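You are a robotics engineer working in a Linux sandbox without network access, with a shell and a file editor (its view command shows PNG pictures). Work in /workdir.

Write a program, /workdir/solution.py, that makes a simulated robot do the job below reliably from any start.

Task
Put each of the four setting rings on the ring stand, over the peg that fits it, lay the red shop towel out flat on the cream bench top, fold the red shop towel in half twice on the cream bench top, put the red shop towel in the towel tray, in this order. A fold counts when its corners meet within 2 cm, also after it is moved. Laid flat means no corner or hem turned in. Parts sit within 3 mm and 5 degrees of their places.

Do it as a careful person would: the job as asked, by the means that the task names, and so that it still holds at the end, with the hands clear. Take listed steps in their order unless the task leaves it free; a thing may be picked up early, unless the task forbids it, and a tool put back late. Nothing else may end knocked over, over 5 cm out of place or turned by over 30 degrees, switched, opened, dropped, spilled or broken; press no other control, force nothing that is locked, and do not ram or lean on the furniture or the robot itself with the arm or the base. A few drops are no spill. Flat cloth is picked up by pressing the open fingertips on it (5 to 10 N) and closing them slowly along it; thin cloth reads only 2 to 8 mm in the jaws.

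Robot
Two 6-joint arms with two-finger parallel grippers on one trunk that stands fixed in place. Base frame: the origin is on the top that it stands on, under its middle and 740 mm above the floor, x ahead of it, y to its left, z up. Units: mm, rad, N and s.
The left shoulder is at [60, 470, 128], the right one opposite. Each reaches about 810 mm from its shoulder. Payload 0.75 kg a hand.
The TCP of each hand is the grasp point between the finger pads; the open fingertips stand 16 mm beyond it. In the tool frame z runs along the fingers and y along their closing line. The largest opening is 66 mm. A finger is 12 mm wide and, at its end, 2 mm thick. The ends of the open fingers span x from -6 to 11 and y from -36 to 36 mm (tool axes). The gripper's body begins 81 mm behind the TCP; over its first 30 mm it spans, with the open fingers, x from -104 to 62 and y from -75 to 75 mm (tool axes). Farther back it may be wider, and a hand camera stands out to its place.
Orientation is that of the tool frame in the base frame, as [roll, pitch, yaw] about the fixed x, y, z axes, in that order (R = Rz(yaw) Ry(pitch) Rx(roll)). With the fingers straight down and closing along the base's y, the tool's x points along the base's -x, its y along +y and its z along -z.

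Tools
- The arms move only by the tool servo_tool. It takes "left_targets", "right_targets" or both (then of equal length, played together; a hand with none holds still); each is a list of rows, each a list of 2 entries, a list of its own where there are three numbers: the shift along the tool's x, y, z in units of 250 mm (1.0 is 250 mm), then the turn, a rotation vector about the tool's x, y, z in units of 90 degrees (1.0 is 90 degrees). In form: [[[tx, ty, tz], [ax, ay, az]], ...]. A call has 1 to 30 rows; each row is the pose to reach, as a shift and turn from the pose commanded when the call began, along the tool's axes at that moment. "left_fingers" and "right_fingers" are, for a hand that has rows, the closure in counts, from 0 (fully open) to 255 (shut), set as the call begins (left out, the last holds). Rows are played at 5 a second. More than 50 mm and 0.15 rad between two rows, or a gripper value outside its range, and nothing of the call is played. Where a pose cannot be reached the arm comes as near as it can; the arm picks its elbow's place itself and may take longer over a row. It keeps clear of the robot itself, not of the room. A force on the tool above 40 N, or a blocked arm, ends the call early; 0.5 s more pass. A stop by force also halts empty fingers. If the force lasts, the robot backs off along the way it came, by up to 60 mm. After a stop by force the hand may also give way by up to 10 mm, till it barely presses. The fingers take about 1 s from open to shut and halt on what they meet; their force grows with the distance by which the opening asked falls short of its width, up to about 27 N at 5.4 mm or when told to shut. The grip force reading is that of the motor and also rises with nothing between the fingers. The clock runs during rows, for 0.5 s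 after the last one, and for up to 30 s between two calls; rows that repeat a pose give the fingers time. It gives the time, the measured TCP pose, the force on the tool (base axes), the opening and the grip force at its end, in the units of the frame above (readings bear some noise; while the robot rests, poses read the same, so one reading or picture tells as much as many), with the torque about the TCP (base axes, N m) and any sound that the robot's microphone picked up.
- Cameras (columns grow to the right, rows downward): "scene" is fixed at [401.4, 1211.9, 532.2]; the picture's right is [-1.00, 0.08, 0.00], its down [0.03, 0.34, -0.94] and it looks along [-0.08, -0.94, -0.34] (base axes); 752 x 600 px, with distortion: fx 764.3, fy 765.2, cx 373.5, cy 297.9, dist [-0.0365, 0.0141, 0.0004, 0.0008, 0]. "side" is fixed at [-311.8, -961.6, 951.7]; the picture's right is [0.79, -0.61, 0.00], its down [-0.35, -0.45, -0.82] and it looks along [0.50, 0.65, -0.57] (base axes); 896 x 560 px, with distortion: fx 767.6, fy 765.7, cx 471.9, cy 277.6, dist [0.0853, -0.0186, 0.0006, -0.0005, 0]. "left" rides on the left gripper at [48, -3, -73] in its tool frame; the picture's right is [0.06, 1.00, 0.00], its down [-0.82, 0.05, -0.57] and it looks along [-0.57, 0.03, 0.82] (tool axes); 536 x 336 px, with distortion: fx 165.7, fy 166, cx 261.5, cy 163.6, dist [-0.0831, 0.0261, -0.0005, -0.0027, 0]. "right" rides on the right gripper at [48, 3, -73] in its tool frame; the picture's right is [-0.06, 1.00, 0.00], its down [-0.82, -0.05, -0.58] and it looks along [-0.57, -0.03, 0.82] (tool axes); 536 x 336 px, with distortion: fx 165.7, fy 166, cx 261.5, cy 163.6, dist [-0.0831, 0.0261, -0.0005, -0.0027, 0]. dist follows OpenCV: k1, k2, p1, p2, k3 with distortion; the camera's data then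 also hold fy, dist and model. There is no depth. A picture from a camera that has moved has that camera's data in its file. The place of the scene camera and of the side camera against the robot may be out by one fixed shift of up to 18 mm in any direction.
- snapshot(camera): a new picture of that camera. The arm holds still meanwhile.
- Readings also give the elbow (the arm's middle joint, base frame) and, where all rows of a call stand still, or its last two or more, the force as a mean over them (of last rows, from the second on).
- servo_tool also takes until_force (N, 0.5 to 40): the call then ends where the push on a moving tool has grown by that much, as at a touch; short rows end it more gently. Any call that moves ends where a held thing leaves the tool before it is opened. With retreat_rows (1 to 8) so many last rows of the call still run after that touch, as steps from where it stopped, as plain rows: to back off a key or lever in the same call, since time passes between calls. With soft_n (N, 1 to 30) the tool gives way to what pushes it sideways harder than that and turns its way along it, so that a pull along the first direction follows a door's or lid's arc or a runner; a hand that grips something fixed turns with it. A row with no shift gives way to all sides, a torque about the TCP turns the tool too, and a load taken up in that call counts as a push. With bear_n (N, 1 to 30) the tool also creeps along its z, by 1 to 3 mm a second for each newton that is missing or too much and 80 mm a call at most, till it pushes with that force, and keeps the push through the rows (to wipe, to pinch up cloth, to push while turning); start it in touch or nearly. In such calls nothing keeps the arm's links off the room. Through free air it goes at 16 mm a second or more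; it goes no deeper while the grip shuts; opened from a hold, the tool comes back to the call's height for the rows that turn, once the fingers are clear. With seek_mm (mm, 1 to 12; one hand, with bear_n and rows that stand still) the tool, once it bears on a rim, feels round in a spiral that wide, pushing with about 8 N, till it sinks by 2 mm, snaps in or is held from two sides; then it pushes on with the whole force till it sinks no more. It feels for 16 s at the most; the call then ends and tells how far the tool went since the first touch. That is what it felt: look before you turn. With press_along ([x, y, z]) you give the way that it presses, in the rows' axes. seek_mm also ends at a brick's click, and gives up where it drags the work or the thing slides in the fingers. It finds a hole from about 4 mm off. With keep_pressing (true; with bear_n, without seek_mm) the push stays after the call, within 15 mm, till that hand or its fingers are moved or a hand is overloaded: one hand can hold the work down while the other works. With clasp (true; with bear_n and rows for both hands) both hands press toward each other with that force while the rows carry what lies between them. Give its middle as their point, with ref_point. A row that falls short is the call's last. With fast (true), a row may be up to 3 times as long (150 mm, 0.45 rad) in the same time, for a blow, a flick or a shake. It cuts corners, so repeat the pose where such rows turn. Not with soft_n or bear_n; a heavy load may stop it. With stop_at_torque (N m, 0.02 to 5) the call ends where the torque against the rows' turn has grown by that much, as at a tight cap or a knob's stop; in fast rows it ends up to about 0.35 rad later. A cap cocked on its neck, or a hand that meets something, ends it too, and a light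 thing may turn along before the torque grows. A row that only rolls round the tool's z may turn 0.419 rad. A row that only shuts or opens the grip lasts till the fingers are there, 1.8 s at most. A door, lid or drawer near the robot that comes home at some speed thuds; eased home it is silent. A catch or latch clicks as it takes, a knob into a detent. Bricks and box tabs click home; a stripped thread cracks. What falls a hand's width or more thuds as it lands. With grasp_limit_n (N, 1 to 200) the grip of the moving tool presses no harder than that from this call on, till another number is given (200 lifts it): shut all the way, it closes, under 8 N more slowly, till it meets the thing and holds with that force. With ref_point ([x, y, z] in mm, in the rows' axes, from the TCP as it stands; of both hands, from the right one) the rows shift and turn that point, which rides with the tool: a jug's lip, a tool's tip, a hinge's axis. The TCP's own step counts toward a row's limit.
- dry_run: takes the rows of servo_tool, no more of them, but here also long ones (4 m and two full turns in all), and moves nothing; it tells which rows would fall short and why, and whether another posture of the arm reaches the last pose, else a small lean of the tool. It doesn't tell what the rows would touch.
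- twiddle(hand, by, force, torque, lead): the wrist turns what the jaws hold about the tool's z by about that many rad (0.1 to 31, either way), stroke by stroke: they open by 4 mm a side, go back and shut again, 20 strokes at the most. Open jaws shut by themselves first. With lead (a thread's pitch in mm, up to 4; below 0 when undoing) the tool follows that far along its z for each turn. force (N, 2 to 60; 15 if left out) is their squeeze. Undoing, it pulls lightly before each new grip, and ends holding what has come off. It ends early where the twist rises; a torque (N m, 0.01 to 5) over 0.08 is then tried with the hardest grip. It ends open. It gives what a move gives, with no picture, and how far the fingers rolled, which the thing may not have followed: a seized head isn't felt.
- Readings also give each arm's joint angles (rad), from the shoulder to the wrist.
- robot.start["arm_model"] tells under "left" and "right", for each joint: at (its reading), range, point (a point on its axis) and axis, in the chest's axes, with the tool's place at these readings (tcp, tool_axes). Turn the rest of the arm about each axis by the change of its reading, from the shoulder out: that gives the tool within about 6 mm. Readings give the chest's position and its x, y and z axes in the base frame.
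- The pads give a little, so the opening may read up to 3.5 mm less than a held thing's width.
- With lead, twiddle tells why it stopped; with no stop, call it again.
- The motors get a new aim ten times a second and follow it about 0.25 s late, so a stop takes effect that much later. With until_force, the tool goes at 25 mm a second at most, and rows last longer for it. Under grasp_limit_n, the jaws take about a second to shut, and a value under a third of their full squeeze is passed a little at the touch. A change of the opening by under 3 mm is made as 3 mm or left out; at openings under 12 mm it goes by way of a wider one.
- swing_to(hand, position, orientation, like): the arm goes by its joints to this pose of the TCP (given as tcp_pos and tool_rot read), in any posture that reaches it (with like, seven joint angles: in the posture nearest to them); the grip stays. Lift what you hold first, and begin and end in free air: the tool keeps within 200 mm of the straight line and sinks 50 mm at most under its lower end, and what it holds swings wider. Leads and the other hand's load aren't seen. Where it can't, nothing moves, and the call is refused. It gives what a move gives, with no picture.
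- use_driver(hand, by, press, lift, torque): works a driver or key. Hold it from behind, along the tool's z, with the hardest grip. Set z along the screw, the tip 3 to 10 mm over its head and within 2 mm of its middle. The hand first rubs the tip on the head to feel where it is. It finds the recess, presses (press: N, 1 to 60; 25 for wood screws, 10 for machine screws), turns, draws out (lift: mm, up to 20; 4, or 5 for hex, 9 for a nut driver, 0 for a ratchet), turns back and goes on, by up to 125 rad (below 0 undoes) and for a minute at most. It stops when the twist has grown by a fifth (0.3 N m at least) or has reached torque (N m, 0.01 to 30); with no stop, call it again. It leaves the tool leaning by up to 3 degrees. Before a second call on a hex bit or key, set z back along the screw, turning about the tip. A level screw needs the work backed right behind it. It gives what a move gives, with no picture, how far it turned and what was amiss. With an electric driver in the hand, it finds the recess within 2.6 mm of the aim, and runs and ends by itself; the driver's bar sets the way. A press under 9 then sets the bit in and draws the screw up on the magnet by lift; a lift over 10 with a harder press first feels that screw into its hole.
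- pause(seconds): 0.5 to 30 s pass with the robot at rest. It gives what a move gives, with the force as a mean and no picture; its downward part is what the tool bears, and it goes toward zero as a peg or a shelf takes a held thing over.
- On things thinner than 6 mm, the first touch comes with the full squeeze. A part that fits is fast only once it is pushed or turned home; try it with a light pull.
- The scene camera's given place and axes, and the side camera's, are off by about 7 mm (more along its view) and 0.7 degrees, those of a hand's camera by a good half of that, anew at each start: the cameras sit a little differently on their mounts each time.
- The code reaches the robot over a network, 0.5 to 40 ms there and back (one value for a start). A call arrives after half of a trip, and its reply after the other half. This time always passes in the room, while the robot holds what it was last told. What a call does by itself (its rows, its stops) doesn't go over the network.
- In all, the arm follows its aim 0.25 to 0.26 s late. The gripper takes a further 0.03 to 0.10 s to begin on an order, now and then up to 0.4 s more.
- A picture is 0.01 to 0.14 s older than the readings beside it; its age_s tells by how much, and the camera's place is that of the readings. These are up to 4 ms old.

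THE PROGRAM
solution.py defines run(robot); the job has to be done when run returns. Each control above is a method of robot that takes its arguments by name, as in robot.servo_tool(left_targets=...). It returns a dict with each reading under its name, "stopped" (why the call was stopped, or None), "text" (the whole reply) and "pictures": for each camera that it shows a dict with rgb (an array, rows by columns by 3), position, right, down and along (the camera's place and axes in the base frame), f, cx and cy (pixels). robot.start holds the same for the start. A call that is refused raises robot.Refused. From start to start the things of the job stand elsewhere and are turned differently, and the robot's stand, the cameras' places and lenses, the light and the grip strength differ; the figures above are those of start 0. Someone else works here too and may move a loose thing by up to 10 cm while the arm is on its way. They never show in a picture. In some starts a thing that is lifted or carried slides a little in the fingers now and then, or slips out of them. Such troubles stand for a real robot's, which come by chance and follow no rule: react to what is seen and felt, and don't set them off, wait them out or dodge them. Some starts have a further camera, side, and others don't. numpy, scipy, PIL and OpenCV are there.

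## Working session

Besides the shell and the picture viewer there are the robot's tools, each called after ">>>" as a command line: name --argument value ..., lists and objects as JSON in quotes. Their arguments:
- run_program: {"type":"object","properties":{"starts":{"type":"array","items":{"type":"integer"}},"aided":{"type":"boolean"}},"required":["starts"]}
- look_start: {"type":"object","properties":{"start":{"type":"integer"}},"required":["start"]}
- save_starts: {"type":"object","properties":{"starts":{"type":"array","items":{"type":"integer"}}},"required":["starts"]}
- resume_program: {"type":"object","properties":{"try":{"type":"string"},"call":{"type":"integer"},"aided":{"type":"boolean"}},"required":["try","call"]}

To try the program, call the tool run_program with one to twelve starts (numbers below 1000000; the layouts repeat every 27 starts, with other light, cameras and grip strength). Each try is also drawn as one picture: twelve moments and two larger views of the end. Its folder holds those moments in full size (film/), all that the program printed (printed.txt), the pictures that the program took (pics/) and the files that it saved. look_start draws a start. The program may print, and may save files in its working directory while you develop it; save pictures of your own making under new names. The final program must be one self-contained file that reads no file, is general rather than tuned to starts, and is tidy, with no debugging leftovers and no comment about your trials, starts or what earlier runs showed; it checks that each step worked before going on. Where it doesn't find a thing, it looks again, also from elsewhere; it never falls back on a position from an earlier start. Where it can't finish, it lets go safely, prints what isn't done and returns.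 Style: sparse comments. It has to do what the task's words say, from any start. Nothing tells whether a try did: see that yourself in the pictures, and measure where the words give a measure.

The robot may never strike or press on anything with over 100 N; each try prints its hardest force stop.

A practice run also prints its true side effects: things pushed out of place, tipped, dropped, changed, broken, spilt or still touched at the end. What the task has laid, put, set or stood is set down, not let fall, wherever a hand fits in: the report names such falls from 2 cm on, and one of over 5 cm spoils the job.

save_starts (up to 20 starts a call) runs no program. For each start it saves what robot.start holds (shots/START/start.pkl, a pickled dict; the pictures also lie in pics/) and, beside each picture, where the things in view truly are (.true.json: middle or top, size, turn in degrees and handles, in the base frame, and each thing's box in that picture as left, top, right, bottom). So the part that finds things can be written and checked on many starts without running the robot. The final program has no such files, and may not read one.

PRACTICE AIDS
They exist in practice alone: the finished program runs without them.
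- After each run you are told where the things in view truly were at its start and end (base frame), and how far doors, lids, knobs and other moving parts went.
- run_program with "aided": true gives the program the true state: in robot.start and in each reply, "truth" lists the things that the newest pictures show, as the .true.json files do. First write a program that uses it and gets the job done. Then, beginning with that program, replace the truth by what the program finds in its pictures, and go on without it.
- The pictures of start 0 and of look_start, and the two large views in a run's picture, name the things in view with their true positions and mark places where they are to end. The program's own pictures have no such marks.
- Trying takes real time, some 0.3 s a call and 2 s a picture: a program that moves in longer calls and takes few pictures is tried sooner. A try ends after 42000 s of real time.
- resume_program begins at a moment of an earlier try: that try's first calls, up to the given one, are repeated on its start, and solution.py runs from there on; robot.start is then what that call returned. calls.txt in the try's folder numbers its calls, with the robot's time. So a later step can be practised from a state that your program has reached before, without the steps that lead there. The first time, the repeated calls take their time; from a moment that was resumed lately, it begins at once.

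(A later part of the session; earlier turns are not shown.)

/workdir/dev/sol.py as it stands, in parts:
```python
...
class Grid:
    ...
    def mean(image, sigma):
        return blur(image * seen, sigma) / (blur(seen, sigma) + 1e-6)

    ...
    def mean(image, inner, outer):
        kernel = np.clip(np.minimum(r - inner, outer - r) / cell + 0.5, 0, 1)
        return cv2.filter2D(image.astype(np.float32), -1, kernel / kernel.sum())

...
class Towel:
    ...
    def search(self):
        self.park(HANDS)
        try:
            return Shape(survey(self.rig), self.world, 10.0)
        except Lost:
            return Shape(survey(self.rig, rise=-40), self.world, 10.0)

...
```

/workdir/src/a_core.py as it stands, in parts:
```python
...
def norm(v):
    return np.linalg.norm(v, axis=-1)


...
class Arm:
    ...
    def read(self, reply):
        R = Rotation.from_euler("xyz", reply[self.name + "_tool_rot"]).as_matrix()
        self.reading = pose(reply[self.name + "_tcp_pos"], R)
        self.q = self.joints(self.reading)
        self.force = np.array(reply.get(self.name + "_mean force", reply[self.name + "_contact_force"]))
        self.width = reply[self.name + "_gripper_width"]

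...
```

>>> resume_program --try "076_start40" --call 233 --aided true

```text
start 40: the program ran to its end; ended at 442 s after 61 calls; force stops 0; side effects: none; picture: runs/078_start40/film.png
truly, at the start (base frame, mm): ring stand middle [579.0, 304.0, 21.0], turned -146.0 degrees; tiny setting ring middle [404.0, -546.0, 8.0], turned -106.0 degrees; small setting ring middle [540.0, -369.0, 8.0], turned -37.0 degrees; middle setting ring middle [526.0, -223.0, 8.0], turned -151.0 degrees; large setting ring middle [652.0, -296.0, 8.0], turned -109.0 degrees; red shop towel middle [265.0, 337.0, 17.0], its own corners [[238.0, 333.0, 1.0], [201.0, 272.0, 7.0], [188.0, 291.0, 29.0], [381.0, 425.0, 1.0]], 24% lying open; cream bench top top [335.0, 30.0, 0.0], turned -90.0 degrees; towel tray top [320.0, -320.0, 4.0], turned -90.0 degrees; towel tray middle [320.0, -320.0, 15.0], turned -90.0 degrees
truly, at the end (base frame, mm): ring stand middle [579.0, 304.0, 21.0], turned -146.0 degrees; tiny setting ring middle [404.0, -546.0, 8.0], turned -106.0 degrees; small setting ring middle [540.0, -369.0, 8.0], turned -37.0 degrees; middle setting ring middle [526.0, -223.0, 8.0], turned -151.0 degrees; large setting ring middle [652.0, -296.0, 8.0], turned -109.0 degrees; red shop towel middle [321.0, -338.0, 8.0], its own corners [[254.0, -261.0, 12.0], [247.0, -269.0, 5.0], [244.0, -256.0, 6.0], [255.0, -255.0, 11.0]], 27% lying open; cream bench top top [335.0, 30.0, 0.0], turned -90.0 degrees; towel tray top [320.0, -320.0, 4.0], turned -90.0 degrees; towel tray middle [320.0, -320.0, 15.0], turned -90.0 degrees
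```

```bash
cd /workdir && cat > dev/fr.py <<'E'
"""fold report: corners in stack order (bottom..top), relative to their mean"""
import sys,re,glob,numpy as np
D=sorted(glob.glob('runs/*')); D=D[int(sys.argv[1]):] if sys.argv[1][0]=='-' else [d for d in D if d[5:8] in sys.argv[1:]]
I=lambda v:str(np.round(v).astype(int).tolist()).replace(' ','')
for d in D:
    w=[]; o=None; out=''
    for l in open(d+'/log.txt').read().splitlines():
        n=l.split()[0][1:] if l.strip() else ''
        if 'VARIANT' in l: print(l.split('ops=')[-1])
        if 'shape area' in l: P=np.array(eval(re.search(r'true (\[\[.*\]\])',l)[1]),float)
        if ' shut ' in l and 'err' in l: w=(w+[l.split()[-1][:-1]])[-2:]
        if 'TROUBLE' in l and o is not None or 'Error' in l or 'Trouble:' in l or 'Refusal:' in l: print('   ',l[:100])
        if ' hang4 ' in l:
            k=np.argsort(P[:,1]); (rn,rf),(ln,lf)=[sorted(j,key=lambda k:P[k,0]) for j in (k[:2],k[2:])]; o=[rn,rf,lf,ln]; H=np.array(eval(l.split('hang4')[1]))
            sk=(np.linalg.norm((P[lf]-P[rn])[:2])-np.linalg.norm((P[rf]-P[ln])[:2]))/2**.5
            out='%s %s F1 skew %.0f z%s w %s hang dz %s'%(d[5:],n,sk,I(P[o,2]),'/'.join(w),I([H[lf,2]-H[ln,2],H[rf,2]-H[rn,2]]))
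        elif ' hang5 ' in l and o: H=np.array(eval(l.split('hang5')[1]))[o]; out='   %s F2 w %s hang %s flare %s'%(n,'/'.join(w),I(H[:,2].mean()-H[:,2]),I(H[:,1]-H[:,1].mean()))
        elif ' pinched ' in l: out='   %s ST w %s'%(n,w[-1])
        elif ' hang' in l: o=None
        if 'STAGE step' in l and o and out:
            C=P[o]; seen='| seen'+l.split('seen')[1].split('area')[0]
            if 'F1' in out: print(out,'->',I((C[2]-C[3])[:2]),I((C[1]-C[0])[:2]),seen)
            else: print(out,'-> x',I(C[:,0]-C[:,0].mean()),'y',I(C[:,1]-C[:,1].mean()),'z',I(C[:,2]),'MAX %.0f/%.0f'%(np.linalg.norm(C[:,None,:2]-C[:,:2],axis=-1).max(),np.linalg.norm(C[:,None]-C,axis=-1).max()),seen)
            out=''
E
python3 dev/fr.py -2
```

```text
[dict(W1=34,t1=0.9,b1=8,t2=1.1,tf=0.7,Wn=36),1,2,3]
    <run_path>.Trouble: stopped in row 8 (right hand): the held thing left the tool; the commanded pose 
[dict(W1=34,t1=0.0,b1=-8,t2=0.7,tf=0.0,Wn=36),1,2,3]
078_start40 251 F1 skew 2 z[1,1,1,2] w 2.4/9.0 hang dz [-9,-19] -> [-7,-4] [-17,-2] | seen [150, 317, 156, 309] lacks 10 strays 7 
   268 F2 w 3.6/5.1 hang [0,9,3,-13] flare [-8,-6,6,10] -> x [-3,-6,6,4] y [-12,3,8,1] z [1,1,5,7] MAX 22/22 | seen [165, 152, 147, 167] lacks 9 strays 5 
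   285 ST w 6.0 -> x [-3,-6,5,4] y [-9,4,5,-1] z [5,6,11,12] MAX 16/17 | seen [162, 167, 154, 160] lacks 8 strays 4 
```

```bash
cd /workdir && grep -hE "shut|pressed|hang|down|STRAY" runs/077*/log.txt runs/078*/log.txt | cut -c1-130; cat runs/077*/text.txt | tail -3 | cut -c1-250; grep "shape area" runs/078*/log.txt | sed -n 2p | sed 's/.*corners//'; grep -c "left the tool" runs/070_start40/log.txt;  grep "left the tool" runs/070_start40/log.txt | cut -c1-80
```

```text
[246 350s]   pressed left at [295. 201.] err [ 1.4 -1.6  1.6] closing 1.4 lean 0.00 F 10.63 w 33.90
[246 350s]   pressed right at [293. -75.] err [-0.8  1.2  1.7] closing 0.8 lean 0.00 F 9.64 w 33.90
[247 352s]   shut left at [295. 201.] err [ 0.6 -1.2  1.6] closing 0.6 lean 0.00 F 9.20 w 2.10
[247 352s]   shut right at [293. -75.] err [-1.9  1.8  1.8] closing 1.9 lean 0.00 F 9.01 w 7.50
[251 358s]   hang4 [[93, 201, 33], [105, -114, 27], [131, -116, 40], [156, 196, 61]]
[252 361s] STRAYED left [ 308. -526.  507.  190.   12.  281.] q [ 0.96  0.1   1.86  0.44  1.56 -0.74] F [ 0.  -1.5 -0.1]
[252 361s] STRAYED right [ 301. -493.  548.  179.  -69.  264.] q [ 1.01  0.28  1.6   0.61  1.59 -0.57] F [-0.3 -0.4  0. ]
    self.lay_down(self.abreast(105.0, apart), attitudes, AHEAD, 250, {h: NIP['t1'] for h in HANDS})
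  File "solution.py", line 1961, in lay_down
[246 350s]   pressed left at [279. 201.] err [ 0.8 -1.5  1.6] closing 0.9 lean 0.00 F 11.40 w 33.90
[246 350s]   pressed right at [276. -75.] err [-0.6  1.4  1.8] closing 0.6 lean 0.00 F 11.35 w 33.90
[247 352s]   shut left at [279. 201.] err [-0.3 -0.9  1.6] closing -0.3 lean 0.00 F 9.33 w 2.40
[247 352s]   shut right at [276. -75.] err [-2.5  1.4  1.9] closing 2.6 lean 0.00 F 9.39 w 9.00
[251 358s]   hang4 [[103, 201, 44], [113, -115, 41], [109, -120, 22], [139, 181, 35]]
[253 362s]   down [[235, 198, 4], [238, -119, 3], [221, -122, 3], [230, 194, 2]]
[263 378s]   pressed left at [359.  34.] err [-1.8  0.9  2.4] closing 0.8 lean 0.30 F 11.97 w 49.80
[263 378s]   pressed right at [236.  39.] err [0.1 0.3 2.9] closing -0.3 lean 0.00 F 12.56 w 36.30
[264 385s]   shut left at [359.  34.] err [-3.8 -1.   2.2] closing -1.1 lean 0.30 F 9.99 w 3.60
[264 385s]   shut right at [236.  39.] err [ 1.  -0.5  2.6] closing 0.5 lean 0.00 F 12.03 w 5.10
[268 391s]   hang5 [[257, 259, 30], [257, 241, 17], [249, 243, 8], [262, 255, 14]]
[270 395s]   down [[250, 177, 7], [244, 165, 1], [241, 180, 1], [253, 184, 5]]
[282 423s]   pressed right at [299.  19.] err [-1.4 -1.4  4.2] closing -0.4 lean 0.25 F 10.65 w 27.90
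[283 425s]   shut right at [299.  19.] err [-1.7 -1.4  6.8] closing 0.2 lean 0.25 F 9.74 w 6.00
[247] servo_tool left joints allow a turn about the tool's z of: [2.269, -3.665] | right joints allow a turn about the tool's z of: [3.491, -2.443]
[250] servo_tool left joints allow a turn about the tool's z of: [2.793, -3.142] | right joints allow a turn about the tool's z of: [3.142, -2.967]
[252] servo_tool left joints allow a turn about the tool's z of: [2.269, -3.665] | right joints allow a turn about the tool's z of: [3.491, -2.443] | stopped in row 8 (right hand): the held thing left the tool; the commanded pose is now the measured 
 [[133, 214], [129, -95], [440, -99], [442, 215]] | true [[137, 219, 2], [133, -94, 1], [445, -96, 1], [447, 219, 1]] 0.98 7.00
1
[329 559s] TROUBLE stopped in row 14 (left hand): the held thing left the tool; 
```

```bash
cd /workdir && wc -l src/*.py && cat src/f_towel.py
```

```text
   539 src/a_core.py
   116 src/b_calib.py
   317 src/c_scene.py
   344 src/d_rings.py
   160 src/e_shape.py
   591 src/f_towel.py
    45 src/g_job.py
  2112 total
# ---------------------------------------------------------------- the towel

AHEAD, LEFT = np.eye(2)
SIGN = {"left": 1.0, "right": -1.0}
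OTHER = {"left": "right", "right": "left"}
FACING = {h: -SIGN[h] * np.pi / 2 for h in HANDS}
EAR = 48.0
FAR = 520.0
ROUNDS = 20
NIP = dict(W1=44, F1=8, b1=1, t1=0.0, W2=50, Wn=50, F2=10, b2=3, t2=0.7, tf=0.0, near=18, far=12)


class Towel:
    """Spreads the towel by its corners, then folds it by lifting each fold line and laying it down."""

    def __init__(self, rig, world):
        self.rig, self.world, self.arms = rig, world, rig.arms
        self.held, self.folds, self.stowed = set(), None, False

    @property
    def place(self):
        """The middle of the working area, beside the tray."""
        return np.array([280.0, max(35.0, self.world.tray[1] + 321.5)])

    @property
    def tray_hand(self):
        return min(HANDS, key=lambda h: self.arms[h].span(self.world.tray))

    # ---- looking

    def look(self, centre, hands=HANDS, back=215.0, height=225.0, z=2.0, within=np.inf):
        """The outline from beside and above; again from elsewhere if the fingers hide some of it."""
        views, x = [], centre[0]
        for _ in range(3):
            goals = {}
            for h in hands:
                point = np.array([np.clip(x, 150, 480), np.clip(centre[1] + SIGN[h] * back, -600, 600)])
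                heading = FACING[h] if SIGN[h] * point[1] < 330 else self.arms[h].outward(centre)
                goals[h] = reaching(self.arms[h], at(point, height), attitude(heading, -0.45))
            self.rig.travel(goals, floor=CLEAR, widths={h: OPEN for h in hands})
            views += [self.rig.look(h) for h in hands]
            shape = Shape(views, self.world, z)
            hidden = shape.hidden[shape.hidden[:, 0] < within, 0]
            if len(hidden) < 3:
                break
            x += 0.6 * (hidden[np.abs(hidden - x).argmax()] - x)
        return shape

    def look_closely(self, shape):
        """The outline again, with each corner seen from right above."""
        views = list(shape.views)
        for x in (-1, 1):
            spots = {h: shape.extreme(unit([x, SIGN[h]])) + [8 * x, 22 * SIGN[h]] for h in HANDS}
            self.rig.move({h: reaching(self.arms[h], at(p, 115), attitude(FACING[h], -0.1)) for h, p in spots.items()}, 42)
            views += [self.rig.look(h) for h in HANDS]
        shape = Shape(views, self.world)  #DBG
        dbg_blunt(shape)  #DBG
        return shape  #DBG
        return Shape(views, self.world)

    def search(self):
        self.park(HANDS)
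        try:
            return Shape(survey(self.rig), self.world, 10.0)
        except Lost:
            return Shape(survey(self.rig, rise=-40), self.world, 10.0)

    def find(self, centre, **view):
        """Look where the towel should be, or else everywhere."""
        try:
            shape = self.look(centre, **view)
            return shape if len(shape.hidden) < 40 else self.search()
        except Lost:
            return self.search()

    def park(self, hands):
        self.rig.travel({h: self.arms[h].rest for h in hands}, floor=CLEAR, rest=0)

    # ---- taking hold and letting go

    def room(self, T, width):
        return self.world.gap(carry(T, hand_points(width)), ["towel"]).min()

    def can_pinch(self, hand, T, width, other=None):
        return (self.arms[hand].reaches(T, 588) and self.room(T, width) > 7
                and (other is None or hand_gap(T, other) > 15))

    def single_pinch(self, hand, point, heading, width, turns=(0.0,)):
        """The most upright pose at that point with both fingertips level, and its cost."""
        arm, other = self.arms[hand], self.arms[OTHER[hand]].true if self.held else None
        options = [(2 * abs(lean) + abs(turn) + 0.15 * abs(wrap(heading + turn + flip - arm.outward(point))),
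                    heading + turn + flip, lean)
                   for turn in turns for flip in (0, np.pi) for lean in (0, 0.12, -0.12, 0.25, -0.25, 0.4, 0.55, 0.7)]
        for cost, turned, lean in sorted(options):
            T = tip_pose(at(point, 0), attitude(turned, lean))
            if self.can_pinch(hand, T, width, other):
                return cost, T
        return np.inf, None

    def pair_pinch(self, a, b, width, first=None):
        """Poses for both hands at two points, closing across the line between them; `first` stands upright at a."""
        options = []
        for points in [{h: a, OTHER[h]: b} for h in HANDS if first in (None, h)]:
            line = unit(points["right"] - points["left"])
            if line[1] > 0.45:
                continue
            choices = {}
            for h in HANDS:
                poses = [((5 if h == first else 1) * (abs(lean) + 3 * lean ** 2) + 0.2 * flip / np.pi,
                          tip_pose(at(points[h], 0), attitude(bearing(SIGN[h] * line) + flip, lean)))
                         for flip in (0, np.pi) for lean in (0, 0.1, -0.1, 0.2, -0.2, 0.3, -0.3, 0.4, -0.4, 0.5, 0.6)]
                choices[h] = [(cost + 0.01 * max(self.arms[h].stretch(T) - 570, 0), T)
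                              for cost, T in poses if self.can_pinch(h, T, width)]
            options += [(c + d, A, B) for c, A in choices["left"] for d, B in choices["right"]]
        for _, A, B in sorted(options, key=lambda option: option[0]):
            if hand_gap(A, B) > 18:
                return {"left": A, "right": B}
        return None

    def aside(self, hand, T):
        """The same attitude, higher and on that arm's own side."""
        return self.rig.raised(self.arms[hand], shifted(T, at(SIGN[hand] * 90 * LEFT, 0)), 110)

    def bear(self, widths, force, rows, slides=None, **options):
        """Push down while the fingers go to these widths and the hands slide that far."""
        down = unit(np.sum([-self.arms[h].true[2, :3] for h in widths], 0))
        paths = {h: [arm.joints(shifted(arm.tool(arm.command), at((k + 1) / rows * slides[h], 0) if slides else 0))
                     for k in range(rows)] for h, arm in self.arms.items() if h in widths}
        self.rig.send(paths, widths, bear_n=force, press_along=down.tolist(), **options)

    def hover(self, poses, width, high):
        rig, opening = self.rig, dict(zip(poses, np.broadcast_to(width, len(poses))))
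        above = {h: rig.raised(self.arms[h], T, T[2, 3] + high + 40) for h, T in poses.items()}
        if len(poses) == 2:
            rig.travel({h: self.aside(h, T) for h, T in poses.items()}, floor=110, widths=opening, rest=0)
            rig.move({h: [rig.raised(self.arms[h], T, 75), T] for h, T in above.items()}, rest=0)
        else:
            rig.travel(above, floor=CLEAR, widths=opening, rest=0)
        # a soft arm creeps outward as it presses
        rig.move({h: shifted(T, at(-1.5 * way(self.arms[h].outward(T[:3, 3])), high + 1)) for h, T in poses.items()},
                 step=6, rest=2)
        dbg_pinch('hover', rig, poses)  #DBG

    def gather(self, poses, width, force, high=3.0, least=1.5):
        """Press the open fingertips on the cloth and shut them along it."""
        rig, opening = self.rig, dict(zip(poses, np.broadcast_to(width, len(poses))))
        self.hover(poses, width, high)
        self.held |= set(poses)
        self.bear(opening, force, 8)
        dbg_pinch('pressed', rig, poses)  #DBG
        self.bear({h: 0 for h in poses}, force, 6)
        dbg_pinch('shut', rig, poses)  #DBG
        if min(self.arms[h].width for h in poses) < least:
            self.bear(opening, force, 4)
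            self.withdraw(poses)
            raise Missed("the fingers didn't catch the towel")
        for h in poses:
            rig.get_in_step(h, shifted(poses[h], 14 * UP))

    def withdraw(self, hands):
        self.held -= set(hands)
        rig, goals = self.rig, {}
        for h in hands:
            T = self.arms[h].true
            clear = shifted(T, 45 * unit(UP - T[:3, 2]))
            goals[h] = [rig.raised(self.arms[h], T, clear[2, 3]) if not self.arms[h].reaches(clear) else clear]
        rig.move(goals, step=10, rest=0)
        if len(goals) == 2:
            rig.move({h: self.aside(h, g[0]) for h, g in goals.items()}, rest=0)

    def release(self, hands, width=24.0):
        self.rig.grip({h: width for h in hands}, rows=4)
        self.withdraw(hands)

    def lowest(self, hand, xy, R):
        """How far down the fingertips can go there."""
        return next((z for z in (14.0, 35.0) if self.room(reaching(self.arms[hand], at(xy, z), R), 40) > 12), 58.0)

    def last_held(self, shape):
        return np.mean([self.arms[h].true[:2, 3] for h in self.held], 0) if self.held else shape.centre

    def let_go(self):
        """After trouble: lower what is still held and open both hands."""
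        hands, goals = sorted(self.held), {}
        for h in hands:
            arm, point = self.arms[h], tip_of(self.arms[h].true)
            R = attitude(bearing(-arm.true[:2, 0]))
            goals[h] = reaching(arm, at(point, min(point[2], self.lowest(h, point, R))), R)
        for step in (lambda: self.rig.move(goals, step=20), lambda: self.release(hands, 40)) if hands else ():
            try:
                step()
            except Trouble as trouble:
                dbg('TROUBLE in let_go', trouble)  #DBG
                self.rig.pause()
        self.held = set()

    def sweep(self, origins, attitudes, direction, path, step=20.0):
        """Carry the hands in step through distances along a direction and heights."""
        path = list(path)
        self.rig.move({h: [reaching(self.arms[h], at(p + s * direction, z), attitudes[h]) for s, z in path]
                       for h, p in origins.items()}, step=step)

    def abreast(self, x, apart):
        return {h: np.array([x, self.place[1] + SIGN[h] * apart / 2]) for h in HANDS}

    def lift_route(self, hand, goals, height, R, turn=0.0):
        """Up and over to the goals, the hands keeping their distance; this one turns so far and ends in attitude R."""
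        arm = self.arms[hand]
        first = np.mean([tip_of(self.arms[h].true)[:2] for h in goals], 0)
        last, start = np.mean(list(goals.values()), 0), tip_of(arm.true)
        spoke, unturned = start[:2] - first, pose(0, rot_z(-turn) @ R)
        swing = wrap(bearing(goals[hand] - last) - bearing(spoke))
        return [reaching(arm, at(first + t * (last - first) + rot_z(t * swing)[:2, :2] @ spoke, max(start[2], z * height)),
                         rot_z(t * turn) @ blend(arm.true, unturned, t)[:3, :3])
                for t, z in ((0.02, 0.25), (0.15, 0.55), (0.3, 0.75), (0.45, 0.87), (0.6, 0.94), (0.8, 0.98), (1, 1))]

    def hoist(self, origins, direction, path, turn):
        """Lift to the start of a path, turning the hands as nearly by `turn` as the rest of it allows."""
        starts = {h: p + path[0][0] * direction for h, p in origins.items()}
        choices = {h: [] for h in starts}
        for h, off, lean in itertools.product(starts, np.arange(-21, 22) * 0.3, (0.0, 0.3, 0.55)):
            arm = self.arms[h]
            if abs(turn + off) > 4.8:
                continue
            R = attitude(bearing(-arm.true[:2, 0]) + turn + off, lean, FACING[h])
            route = self.lift_route(h, starts, path[0][1], R, turn + off)
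            route += [reaching(arm, at(origins[h] + s * direction, max(z, 58)), R) for s, z in path[1:]]
            if arm.can_follow([arm.true] + route[1:]) and min(self.room(T, 10) for T in route[1:]) > 8:
                twist = abs(off) if len(starts) == 2 else abs(wrap(off)) + 0.05 * abs(turn + off)
                choices[h].append((twist + lean, R, route))
        for choice in sorted(itertools.product(*choices.values()), key=lambda c: sum(hand[0] for hand in c))[:400]:
            costs, attitudes, routes = zip(*choice)
            if len(routes) == 1 or min(map(hand_gap, *routes)) > 12:
                dbg('  hoist', turn, np.array(costs))  #DBG
                self.rig.move({h: route[:1 - len(path)] for h, route in zip(starts, routes)}, step=25)
                return dict(zip(starts, attitudes))
        raise Trouble("no room to lift the towel")

    def between(self):
        return tip_of(self.arms["left"].true) - tip_of(self.arms["right"].true)

    def hoist_abreast(self, x, direction, path):
        """Lift with both hands, the line between them along y; gives their attitudes and their distance."""
        apart, turn = norm(self.between()), wrap(np.pi / 2 - bearing(self.between()))
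        return self.hoist(self.abreast(x, apart), direction, path, turn), apart

    def fling(self, ends, attitudes, direction, path, low=None):
        """Land the towel with a swing, as a hem that comes straight down tucks under; then draw it out."""
        self.rig.pause(1.0)
        self.rig.follow({h: [self.arms[h].joints(reaching(self.arms[h], at(p + s * direction, z), attitudes[h]))
                             for s, z in path[1:]] for h, p in ends.items()}, fast=True)
        dbg('  flung', len(path), [tip_of(self.arms[h].true).round() for h in ends], STATE['t'] - STATE['t0'])  #DBG
        dbg_snap('flung')  #DBG
        low = low or max(self.lowest(h, ends[h], attitudes[h]) for h in ends)
        self.sweep(ends, attitudes, direction, [(-20, max(low, 36)), (0, low)], 25)

    def stretch(self):
        """Draw the hands apart until the towel is taut between them."""
        for _ in range(8):
            before = norm(self.between())
            if before > 300:
                break
            self.rig.move({h: shifted(arm.true, at(12 * SIGN[h] * LEFT, 0)) for h, arm in self.arms.items()}, step=6)
            dbg('  stretch', '-', before, norm(self.between()), [a.force for a in self.arms.values()])  #DBG
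            if norm(self.between()) - before < 14:
                break
        return norm(self.between()) - 6

    def smooth_off(self, width, direction):
        """Open on the bench, which flattens the pinch, and draw the slack out from behind it."""
        opening = {h: width + 2 for h in HANDS}
        self.bear({h: 0 for h in HANDS}, 5, 5)
        self.bear(opening, 5, 5)
        self.bear(opening, 4, 6, {h: 26 * direction + 5 * SIGN[h] * LEFT for h in HANDS})
        self.withdraw(HANDS)

    # ---- spreading

    def tip_grips(self, hand, shape, tip, attempt, toward=None):
        """Ways to pinch the hem beside a tip; after two misses, with one finger on the bench."""
        for turn, (extra, ear) in itertools.product((1, -1), enumerate((EAR, EAR + 22, EAR + 52))):
            width = 44 + 10 * (attempt % 2)
            depth, spot, out = shape.beside(tip, turn, ear + width / 2 - 22, width)
            if attempt < 2:
                cost, T = self.single_pinch(hand, spot, bearing(out), width, (0.0, 0.25, -0.25))
            else:
                cost, T = self.single_pinch(hand, spot + 6 * out, bearing(across(out)), width, (0.0, 0.4, -0.4))
< truncated lines 297-325 >
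...it down again, its hems trailing."""
        holder, out = self.take_outermost(shape, attempt)
        self.trail(holder, out)
        free = OTHER[holder]
        for attempt in range(4):
            shape = self.look(self.place + [60, 0], [free], 190, within=FAR - 130)
            try:
                self.take(self.tip_grips(free, shape, shape.extreme(-AHEAD), attempt, self.arms[holder].true[:2, 3]))
                break
            except Missed:
                if attempt == 3:
                    raise
        attitudes, _ = self.hoist_abreast(470.0, AHEAD, swing(230) + [(0, 0)])
        apart = self.stretch()
        dbg_snap('hang2')  #DBG
        self.fling(self.abreast(470.0, apart), attitudes, AHEAD, swing(230))
        self.release(HANDS, 40)

    def hem_grips(self, shape, suspect, width, inset, ear):
        """Poses near both ends of what looks most like a hem, and its way out."""
        def merit(hem):
            return min(hem.length, SIDE) - 3 * hem.bow - 40 * max(hem.out @ suspect, 0) + 20 * abs(hem.out[0])

        for hem in sorted(shape.straights(), key=merit, reverse=True):
            spots = np.array([hem.point(s, inset) for s in np.linspace(ear, hem.length - ear, 80)])
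            spots = spots[shape.depth(spots - width / 2 * hem.out) > 12]
            poses = self.pair_pinch(spots[0], spots[-1], width) if len(spots) > 50 else None
            dbg('  hem', hem.start, 'length', hem.length, 'bow', hem.bow, 'out', hem.out, merit(hem), poses is not None)  #DBG
            if poses is not None:
                return poses, hem.out
        return None, None

    def lay_by_hem(self, poses, out, width, inset):
        """Lift the towel by one hem and draw it out with that hem first; gives the way it went."""
        self.gather(poses, width, 8)
        direction = AHEAD * np.sign(across(out) @ self.between()[:2])
        end, path = 512.0 if direction[0] > 0 else 155.0, swing(SIDE - inset - 15)
        attitudes, apart = self.hoist_abreast(end, direction, path + [(0, 0)])
        dbg_snap('hang3')  #DBG
        self.fling(self.abreast(end, apart), attitudes, direction, path, 9)
        self.smooth_off(width, direction)
        return direction

    def fingertip(self, hand, start, slide, heading, width=0.0):
        """A pose at `start` from which the hand can slide that far."""
        end = max(start, start + slide, key=lambda p: norm(p - self.place))
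        T = self.single_pinch(hand, end, heading, width, (0.0, 0.4, -0.4, 0.8, -0.8))[1]
        if T is None:
            raise Trouble("a corner of the towel is out of reach")
        return shifted(T, at(start - end, 0))

    def drag(self, slides, width, force):
        """Press the fingertips on the cloth and slide it along."""
        opening, rows = {h: width for h in slides}, int(max(map(norm, slides.values())) / 7) + 3
        self.bear(opening, force, 6)
        self.bear(opening, force, rows, {h: slide + 4 * unit(slide) for h, slide in slides.items()})

    def untuck(self, shape, k):
        """Draw a turned-in corner out from under a fingertip, which unrolls it."""
        box = shape.box()
        tip, out = box[k], unit(box[k] - box[k - 2])
        hand = "left" if out[1] > 0 else "right"
        inside = 2 * np.argmax(shape.depth(tip - np.arange(60)[:, None] * out) > 0.5) + 30
        pull = -min(inside + 35, 115) * out
        end = np.clip(shape.centre + pull, self.place - [35, 35], self.place + [110, 55])
        lead = end - pull - shape.centre
        poses = {hand: self.fingertip(hand, tip - inside * out, lead, bearing(across(out))),
                 OTHER[hand]: self.fingertip(OTHER[hand], box[k - 2] + 85 * out, lead + pull, bearing(out), 50)}
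        dbg('OP untuck%d' % norm(corners()[:, :2] - tip).argmin(), inside, lead)  #DBG
        self.hover(poses, 0, 5)
        if norm(lead) > 8:
            self.drag({h: lead for h in HANDS}, 0, 5)
            self.rig.move({h: shifted(arm.true, 20 * UP) for h, arm in self.arms.items()}, step=10)
            self.rig.move({h: shifted(T, at(lead, 6)) for h, T in poses.items()}, step=6)
        self.bear({hand: 0}, 1, 7, keep_pressing=True)
        dbg_pinch('nip0', self.rig, poses)  #DBG
        self.drag({OTHER[hand]: pull}, 50, 12)
        dbg_pinch('nip1', self.rig, poses)  #DBG
        self.withdraw(HANDS)
        return end

    def square(self, shape):
        """Slide two opposite corners to where they belong."""
        middle = shape.corners.mean(0)
        centre, outs = np.clip(middle, self.place - [25, 12], self.place + [110, 25]), np.sign(shape.corners - middle)
        slides = centre + (SIDE / 2 + 2) * outs - shape.corners
        spots = shape.corners - 24 * unit(shape.corners - middle)
        k = np.sum((slides * outs).reshape(2, 2, 2), (0, 2)).argmax()
        ends = dict(zip(HANDS, sorted((k, k + 2), key=lambda j: -outs[j, 1])))
        dbg('OP square', slides[list(ends.values())].round().tolist())  #DBG
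        self.hover({h: self.fingertip(h, spots[j], slides[j], self.arms[h].outward(spots[j])) for h, j in ends.items()}, 0, 4)
        self.drag({h: slides[j] for h, j in ends.items()}, 0, 5)
        return centre

    def tidy(self, shape):
        """Work on the corners of an open towel; gives its outline and whether it now lies flat and square."""
        squared, untucked = 0, False
        for step in range(10):
            shape = self.look_closely(shape)
            blunt, skewed = shape.blunt(), abs(shape.skew()) > 4.5 or abs(shape.side(AHEAD).out[1]) > 0.045
            if blunt.max() < SHARP and shape.is_folded(0) and (not skewed or squared > 2):
                return shape, True
            if step == 9 or squared and shape.area < 0.93:
                return shape, False
            untucked = not untucked and (blunt.max() >= SHARP or squared > 1 and not shape.is_folded(0))
            squared = 0 if untucked else squared + 1
            centre = self.untuck(shape, blunt.argmax()) if untucked else self.square(shape)
            dbg_keep(self, 'tidy')  #DBG
            shape = self.look(centre)

    def spread(self, shape):
        """Gives the towel's outline once it lies flat."""
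        suspect, centre, misses, stalls, best = np.zeros(2), shape.centre, 0, 0, 0.0
        for attempt in range(ROUNDS):
            dbg('spread', attempt, 'area', shape.area, shape.measure())  #DBG
            if shape.area > 0.94 and abs(shape.side(AHEAD).out[1]) < 0.35:
                shape = self.tidy_corners(shape)
                if shape.blunt().max() > SHARP:
                    suspect = 2 * unit(shape.corners[shape.blunt().argmax()] - shape.centre)
                elif shape.is_folded(0):
                    return shape
            stalls, best = (0, shape.area) if shape.area > best + 0.04 else (stalls + 1, best)
            width = 38 + 6 * min(misses, 2)
            inset = width / 2 + 4
            poses, out = None, None
            if shape.area > 0.45 and stalls < (4 if shape.area > 0.85 else 1):
                poses, out = self.hem_grips(shape, suspect, width, inset, 20 + 7 * (misses % 3))
            try:
                if np.mean(self.over_tray(shape.inside) > 0) > 0.2:
                    self.fetch(shape)
                    centre, best = self.place + [140, 0], 0.0
                elif poses is not None:
                    dbg('  lay', 'plain', out)  #DBG
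                    suspect = self.lay_by_hem(poses, out, width, inset)
                    centre = self.place + [60 + 75 * suspect[0], 0]
                else:
                    self.unfurl(shape, misses)
                    suspect, centre, best = AHEAD, self.place + [100, 0], 0.0
                misses = 0
            except Trouble as trouble:
                dbg('TROUBLE', trouble)  #DBG
                misses += isinstance(trouble, Missed)
                stalls -= isinstance(trouble, Missed) and misses < 3
                centre = self.last_held(shape)
                self.let_go()
            dbg_keep(self, 'spread')  #DBG
            shape = self.inspect(centre, 0)
        raise Trouble("the towel doesn't lie flat")

    # ---- folding

    def pinch_fold(self, ends, width, force, high, least, first=None):
        poses = self.pair_pinch(*ends, np.max(width), first)
        if poses is None:
            raise Trouble("the fold line is out of reach")
        self.gather(poses, width, force, high, least)
        return poses

    def lay_down(self, starts, attitudes, direction, travel, tilts):
        """Bring a hanging fold down; fingers that point along the trailing cloth keep its layers from shifting."""
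        def station(hand, s, z, share):
            arm, point = self.arms[hand], starts[hand] + s * direction
            home = -way(arm.outward(point))
            # the wrist passes its straight posture only in the arm's own plane
            axis = at(across(home if home @ direction > 0.9 else direction), 0)
            return reaching(arm, at(point, z), rot(share * tilts[hand] * axis) @ attitudes[hand])

        self.rig.move({h: [station(h, *place) for place in drape(travel)] for h in HANDS}, step=20)
        dbg_snap('down')  #DBG
        self.release(HANDS)

    def first_fold(self, shape, misses):
        ends = [shape.side(d * LEFT).middle(16) + NIP['b1'] * AHEAD for d in (1, -1)]
        self.pinch_fold(ends, NIP['W1'] + 4 * misses, NIP['F1'] + misses, 3, 1.0)
        attitudes, apart = self.hoist_abreast(105.0, AHEAD, [(0, 170), (120, 70), (250, 12)])
        dbg_snap('hang4')  #DBG
        self.lay_down(self.abreast(105.0, apart), attitudes, AHEAD, 250, {h: NIP['t1'] for h in HANDS})
        return self.place + 10 * AHEAD

    def second_fold(self, shape, misses):
        hand, edge, crease = self.tray_hand, shape.side(-AHEAD), shape.side(AHEAD)
        direction = unit(edge.point(edge.length - 25, 0) - edge.point(25, 0))
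        inward, near = across(direction), edge.middle(NIP['near']) - NIP['b2'] * direction
        ends = near, near + inward * ((crease.middle(NIP['far']) - near) @ inward)
        widths = np.array([NIP['Wn'] if h == hand else NIP['W2'] for h in HANDS])
        poses = self.pinch_fold(ends, widths + 4 * misses, NIP['F2'] + misses, 4, 1.5, hand)
        attitudes = {h: T[:3, :3] for h, T in poses.items()}
        shift = (self.place[1] - near[1]) * LEFT
        starts = {h: tip_of(T)[:2] + shift - 205 * direction for h, T in poses.items()}
        self.rig.move({h: self.lift_route(h, starts, 170, attitudes[h]) for h in HANDS}, step=25)
        dbg_snap('hang5', 'side')  #DBG
        self.lay_down(starts, attitudes, direction, 205, {hand: NIP['t2'], OTHER[hand]: NIP['tf']})
        return shape.centre + shift - 70 * direction

    # ---- the tray

    def check_tray(self):
        rig, world, hand = self.rig, self.world, self.tray_hand
        rig.make_room(hand)
        rig.travel({hand: look_pose(self.arms[hand], at(world.tray, 0), 230)}, floor=CLEAR, widths={hand: OPEN})
        place, agree, share = fit_outline([rig.look(hand)], tray_outline, world.tray, (5, 5, 0.1), (14, 7, 3))
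        dbg('tray', place - world.tray, agree, share)  #DBG
        if agree > 15 and share > 0.4:
            world.tray = place
        elif "tray" in look_around(rig, world):
            raise Lost("can't find the towel tray")

    def over_tray(self, xy):
        """How far inside the tray's rim."""
        return -box_gap(at(xy, 0), self.world.tray, TRAY_HALF, 1e3)

    def stow(self, shape, misses):
        """Take the folded towel by its last crease and draw it over the rim into the tray."""
        self.check_tray()
        hand, tray, crease, width = self.tray_hand, self.world.tray, shape.side(-LEFT), 28 + 3 * misses
        T = self.single_pinch(hand, crease.middle(3 + misses), bearing(crease.along), width)[1]
        if T is None:
            raise Trouble("the folded towel is out of reach")
        # a narrow bite with the outer finger on the bench doesn't pull the top layer back
        first = tip_of(T)[:2]
        self.gather({hand: tip_pose(at(first, 0), rot(0.25 * at(crease.along, 0)) @ T[:3, :3])}, width, 7, 6)
        dbg_snap('pinched')  #DBG
        direction = max(way(tray[2] + np.arange(4) * np.pi / 2), key=lambda d: d @ crease.out)
        R = rot_z(bearing(direction) - bearing(crease.out)) @ attitude(bearing(-T[:2, 0]))
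        rim = tray[:2] - (TRAY_HALF[0] + 25) * direction
        self.rig.move({hand: [reaching(self.arms[hand], at(first + t * (rim - first), z), blend(T, pose(0, R), t)[:3, :3])
                              for t, z in ((0.2, 45), (0.6, 68), (1, 75))]}, step=14)
        self.sweep({hand: tray[:2]}, {hand: R}, direction, [(-20, 75), (30, 50), (76, 20)], 14)
        self.release([hand])
        return tray[:2]

    def fetch(self, shape):
        """Take the towel off the tray again."""
        hand, inside = self.tray_hand, self.over_tray(shape.inside)
        best = np.minimum(shape.depth(shape.inside[::9]), np.abs(inside[::9]) - 20).argmax()
        spot = shape.inside[::9][best]
        heading = self.arms[hand].outward(spot)
        self.park([OTHER[hand]])
        self.gather({hand: reaching(self.arms[hand], at(spot, 4), attitude(heading))}, 50, 9, 14)
        self.trail(hand, AHEAD)
        self.release([hand], 40)

    # ---- step by step

    def inspect(self, centre, folds):
        if self.over_tray(centre) > -30:
            self.park([OTHER[self.tray_hand]])
            return self.find(centre, hands=[self.tray_hand], back=15, z=9)
        return self.find(centre, back=195, height=170, z=5) if folds >= 2 else self.find(centre)

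    def finish(self):
        """After each step the outline tells whether to go on, to try again or to begin anew."""
        shape, misses = self.search(), 0
        for _ in range(20):
            if self.folds is None:
                shape, self.folds, misses = self.spread(shape), 0, 0
                dbg_stage(self, 'flat', shape)  #DBG
            try:
                centre = (self.first_fold, self.second_fold, self.stow)[self.folds](shape, misses)
                aim, misses = self.folds + 1, misses + 1
            except Trouble as trouble:
                dbg('TROUBLE', trouble)  #DBG
                centre = self.last_held(shape)
                aim, misses = self.folds, misses + 1
                self.let_go()
            shape = self.inspect(centre, aim)
            dbg_stage(self, 'step%d' % aim, shape)  #DBG
            inside = self.over_tray(shape.rim)
            if self.folds == 2 and shape.is_folded(2) and inside.min() > 0:
                self.stowed = True
                return
            if self.folds < 2 and aim > self.folds and shape.is_folded(aim):
                self.folds, misses = aim, 0
            elif misses > 3 or inside.max() > 0 or not shape.is_folded(self.folds):
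                self.folds = None
        raise Trouble("the towel doesn't stay neatly folded")
```

```bash
cd /workdir && cat src/e_shape.py src/g_job.py
```

```text
# ---------------------------------------------------------------- the towel's outline

SIDE = 308.0
WHOLE, HALF = (294, 326), (138, 172)
SHARP = 7.0


class Shape:
    """The towel as seen from above, with the four-cornered figure that fits it best."""

    def __init__(self, views, world, z=2.0):
        grid = Grid(world.low, world.high, 1.5)
        points, total, weights = grid.points(z), 0.0, 1e-12
        for view in views:
            tone = view.sample(view.unhidden(0.5), points, np.nan)
            weight = np.isfinite(tone[..., 0]) * (view.eye[2] / norm(points - view.eye)) ** 10 / view.eye[2] ** 2
            total, weights = total + np.nan_to_num(tone) * weight[..., None], weights + weight
        mask = largest(grow(grow(is_red(total / weights[..., None]), 2), -2))
        if mask.sum() * grid.cell ** 2 < 4000:
            raise Lost("can't see the towel")
        rim = max(cv2.findContours(mask.astype(np.uint8), cv2.RETR_EXTERNAL, cv2.CHAIN_APPROX_NONE)[0], key=len)
        self.rim = grid.place(rim[:, 0, ::-1])
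        self.views, self.grid, self.mask = views, grid, grid.polygon(self.rim)
        self.hidden = self.rim[grid.value(grow(weights < 1e-11, 3), self.rim) > 0.5]
        self.inside = grid.xy[self.mask]
        self.centre, self.area = self.inside.mean(0), len(self.inside) * (grid.cell / SIDE) ** 2
        turn = rectangle_of(grid, self.mask)[0][2]
        self.corners = np.array([self.extreme(way(turn + (k + 0.5) * np.pi / 2)) for k in range(4)])
        self.sides = [Side(self.rim, self.corners[k - 1], self.corners[k]) for k in range(4)]
        dbg_shape(self, total / weights[..., None])  #DBG

    def extreme(self, direction):
        reach = self.rim @ direction
        return self.rim[reach > reach.max() - 1.2].mean(0) + 2 * direction

    def side(self, direction):
        return max(self.sides, key=lambda side: side.out @ direction)

    def straights(self):
        """Fairly straight stretches of the outline that are no longer than a hem."""
        bends = np.vstack([cv2.approxPolyDP(self.rim.astype(np.float32), 5, True)[:, 0], self.corners])
        sides = [Side(self.rim, a, b) for a, b in itertools.permutations(bends, 2) if 205 < norm(a - b) < SIDE + 20]
        return [side for side in sides if side.bow < 22 and np.ptp(side.s[np.abs(side.t) < 22]) < SIDE + 30]

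    def depth(self, xy):
        inner = cv2.distanceTransform(self.mask.astype(np.uint8), cv2.DIST_L2, 5) * self.grid.cell
        return self.grid.value(inner, xy)

    def beside(self, tip, turn, ear, width):
        """A spot just inside the outline, `ear` from a tip going one way round, and the way out there."""
        rim = np.roll(self.rim, -norm(self.rim - tip).argmin(), 0)[::turn]
        first, last = [np.argmax(norm(rim - tip) > ear + d * width / 2) for d in (-1, 1)]
        ends, out = rim[[first, last]], across(unit(rim[last] - rim[first]))
        spots = [(self.depth(ends - inset * d).min(), ends.mean(0) - inset * d, d)
                 for d in (out, -out) for inset in (6, 10, 14)]
        return max(spots, key=lambda spot: spot[0])

    def box(self):
        """Where the lines of the four sides meet."""
        lines = [side.line() for side in self.sides]
        return np.array([np.linalg.lstsq([a[:2], b[:2]], [a[2], b[2]], rcond=None)[0]
                         for a, b in zip(lines, lines[1:] + lines[:1])])

    def measure(self):
        """The lengths of the sides, the most that a corner lacks and the most that a side strays."""
        box = self.box()
        lacks = max(norm(self.rim - corner).min() for corner in box)
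        strays = max(Side(self.rim, box[k - 1], box[k]).bow for k in range(4))
        return norm(box - np.roll(box, 1, 0)), lacks, strays

    def blunt(self, depth=28.0):
        """About how much is missing from the tip of each corner."""
        depths = [(corner - self.inside) @ unit(corner - self.centre) for corner in self.corners]
        return np.array([np.sqrt(np.sum(d < d.min() + depth)) * self.grid.cell - depth for d in depths])

    def skew(self):
        """How far two opposite sides are shifted against each other."""
        first, second = norm(self.corners[:2] - self.corners[2:])
        return (first - second) / np.sqrt(2)

    def is_folded(self, folds):
        """Whether this is the neat outline of the towel folded so many times."""
        lengths, lacks, strays = self.measure()
        low, high = np.transpose([HALF] * 2 * folds + [WHOLE] * (4 - 2 * folds))
        return np.all((np.sort(lengths) > low) & (np.sort(lengths) < high)) and max(lacks, strays) < (13, 16, 16)[folds]


class Side:
    """A stretch of the outline between two corners, counterclockwise."""

    def __init__(self, rim, start, end):
        self.start, self.length, self.along = start, norm(end - start), unit(end - start)
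        self.out = -across(self.along)
        self.s, self.t = (rim - start) @ self.along, (rim - start) @ self.out
        self.bow = max(abs(self.offset(s)) for s in np.linspace(0.04, 0.96, 24) * self.length)

    def offset(self, s):
        near = np.abs(self.s - s) < 2
        return self.t[near].max() if near.any() else -SIDE

    def line(self):
        """Outward normal and offset of the line along the middle of this stretch."""
        s = np.linspace(0.15, 0.85, 20) * self.length
        slope, offset = np.polyfit(s, [self.offset(k) for k in s], 1)
        normal = unit(self.out - slope * self.along)
        return np.r_[normal, normal @ (self.start + offset * self.out)]

    def point(self, s, inset):
        t = np.median([self.offset(s + d) for d in (-14, -7, 0, 7, 14)])
        return self.start + s * self.along + (t - inset) * self.out

    def middle(self, inset):
        """Halfway between the neighbouring sides."""
        s = self.s[(self.t < -10) & (self.t > -45)]
        ends = [part for part in (s[s < self.length / 4], s[s > self.length * 3 / 4]) if len(part)]
        return self.point(np.mean([np.median(e) for e in ends]) if len(ends) == 2 else self.length / 2, inset)


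# middle and half size of the parts of a hand, in its tool frame
HAND_BOXES = np.array([[0, 0, -7, 9, 40, 23], [0, 0, -55, 20, 60, 26], [0, 0, -96, 35, 75, 15],
                       [-62, 0, -115, 63, 25, 35], [32, 0, -90, 32, 20, 25], [0, 0, -185, 42, 42, 75]], float)
HAND_CLOUD = np.vstack([box[:3] + box[3:] * list(itertools.product((-1, 0, 1), repeat=3)) for box in HAND_BOXES])


def hand_gap(A, B):
    """Room between two hands."""
    clouds = np.vstack([carry(invert(A) @ B, HAND_CLOUD), carry(invert(B) @ A, HAND_CLOUD)])
    return solid_gap(np.abs(clouds[:, None] - HAND_BOXES[:, :3]) - HAND_BOXES[:, 3:]).min()


def tip_pose(point, R):
    return pose(np.asarray(point, float) - TIP * R[:, 2], R)


def tip_of(T):
    return carry(T, [0, 0, TIP])


def reaching(arm, point, R):
    """The fingertips at a point, leaning out from the shoulder as far as reach demands."""
    axis = at(across(way(arm.outward(point))), 0)
    for lean in np.arange(0, 1.5, 0.02):
        T = tip_pose(point, rot(-lean * axis) @ R)
        if arm.stretch(T) < 580:
            break
    return T


def drape(travel):
    """Distances, heights and shares of tilt that bring half the towel's length down with its lower end dragging."""
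    return [(0, 152, 0.5), (0.25 * travel, 125, 0.8), (0.58 * travel, 72, 1), (travel - 16, 42, 1), (travel, 14, 0.6)]


def swing(length):
    """Distances and heights, one a row, that swing so long a cloth out behind and bring it down aslant."""
    top = length + 45
    out = [(s, top) for s in (-55, -120, -220, -320)[int(length < 300):]]
    return out + [(-215, top - 0.28 * length), (-190, top - 0.28 * length - min(125, 0.5 * length))]




# ---------------------------------------------------------------- the job

def get_bearings(rig, world):
    for rise in (0, -40, 30):
        views = survey(rig, rise)
        if calibrate(rig.arms, views):
            missing = world.read(views)
            dbg('missing', missing)  #DBG
            if not {"bench", "tray", "stand"} & set(missing):
                return
    raise Trouble("can't make out the bench, the ring stand and the towel tray")


def left_undone(world, towel):
    steps = [("the %s ring on its peg" % name, i in world.seated) for i, name in enumerate(RINGS)]
    steps += [("the towel laid flat", towel.folds is not None), ("the towel folded twice", towel.folds == 2),
              ("the towel in the tray", towel.stowed)]
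    return [step for step, done in steps if not done]


def run(robot):
    robot = dbg_begin(robot)  #DBG
    rig = Rig(robot)
    world = World(rig.arms)
    rings, towel = Rings(rig, world), Towel(rig, world)

    def work():
        get_bearings(rig, world)
        rings.seat_all()
        dbg_keep(towel, 'rings', rings)  #DBG
        rings.move_aside(at(towel.place - [10, 0], 0), np.array([280, 235]))
        dbg_keep(towel, 'aside', rings)  #DBG
        towel.finish()

    for step in (work, rings.free_hand, towel.let_go, rings.put_back, lambda: towel.park(HANDS)):
        try:
            step()
        except Trouble as trouble:
            dbg('FAILED', trouble)  #DBG
            print("Stopped:", trouble)
    undone = left_undone(world, towel)
    dbg_end(world, rings, undone)  #DBG
    print("Not done: " + ", ".join(undone) if undone else "Done.")
```

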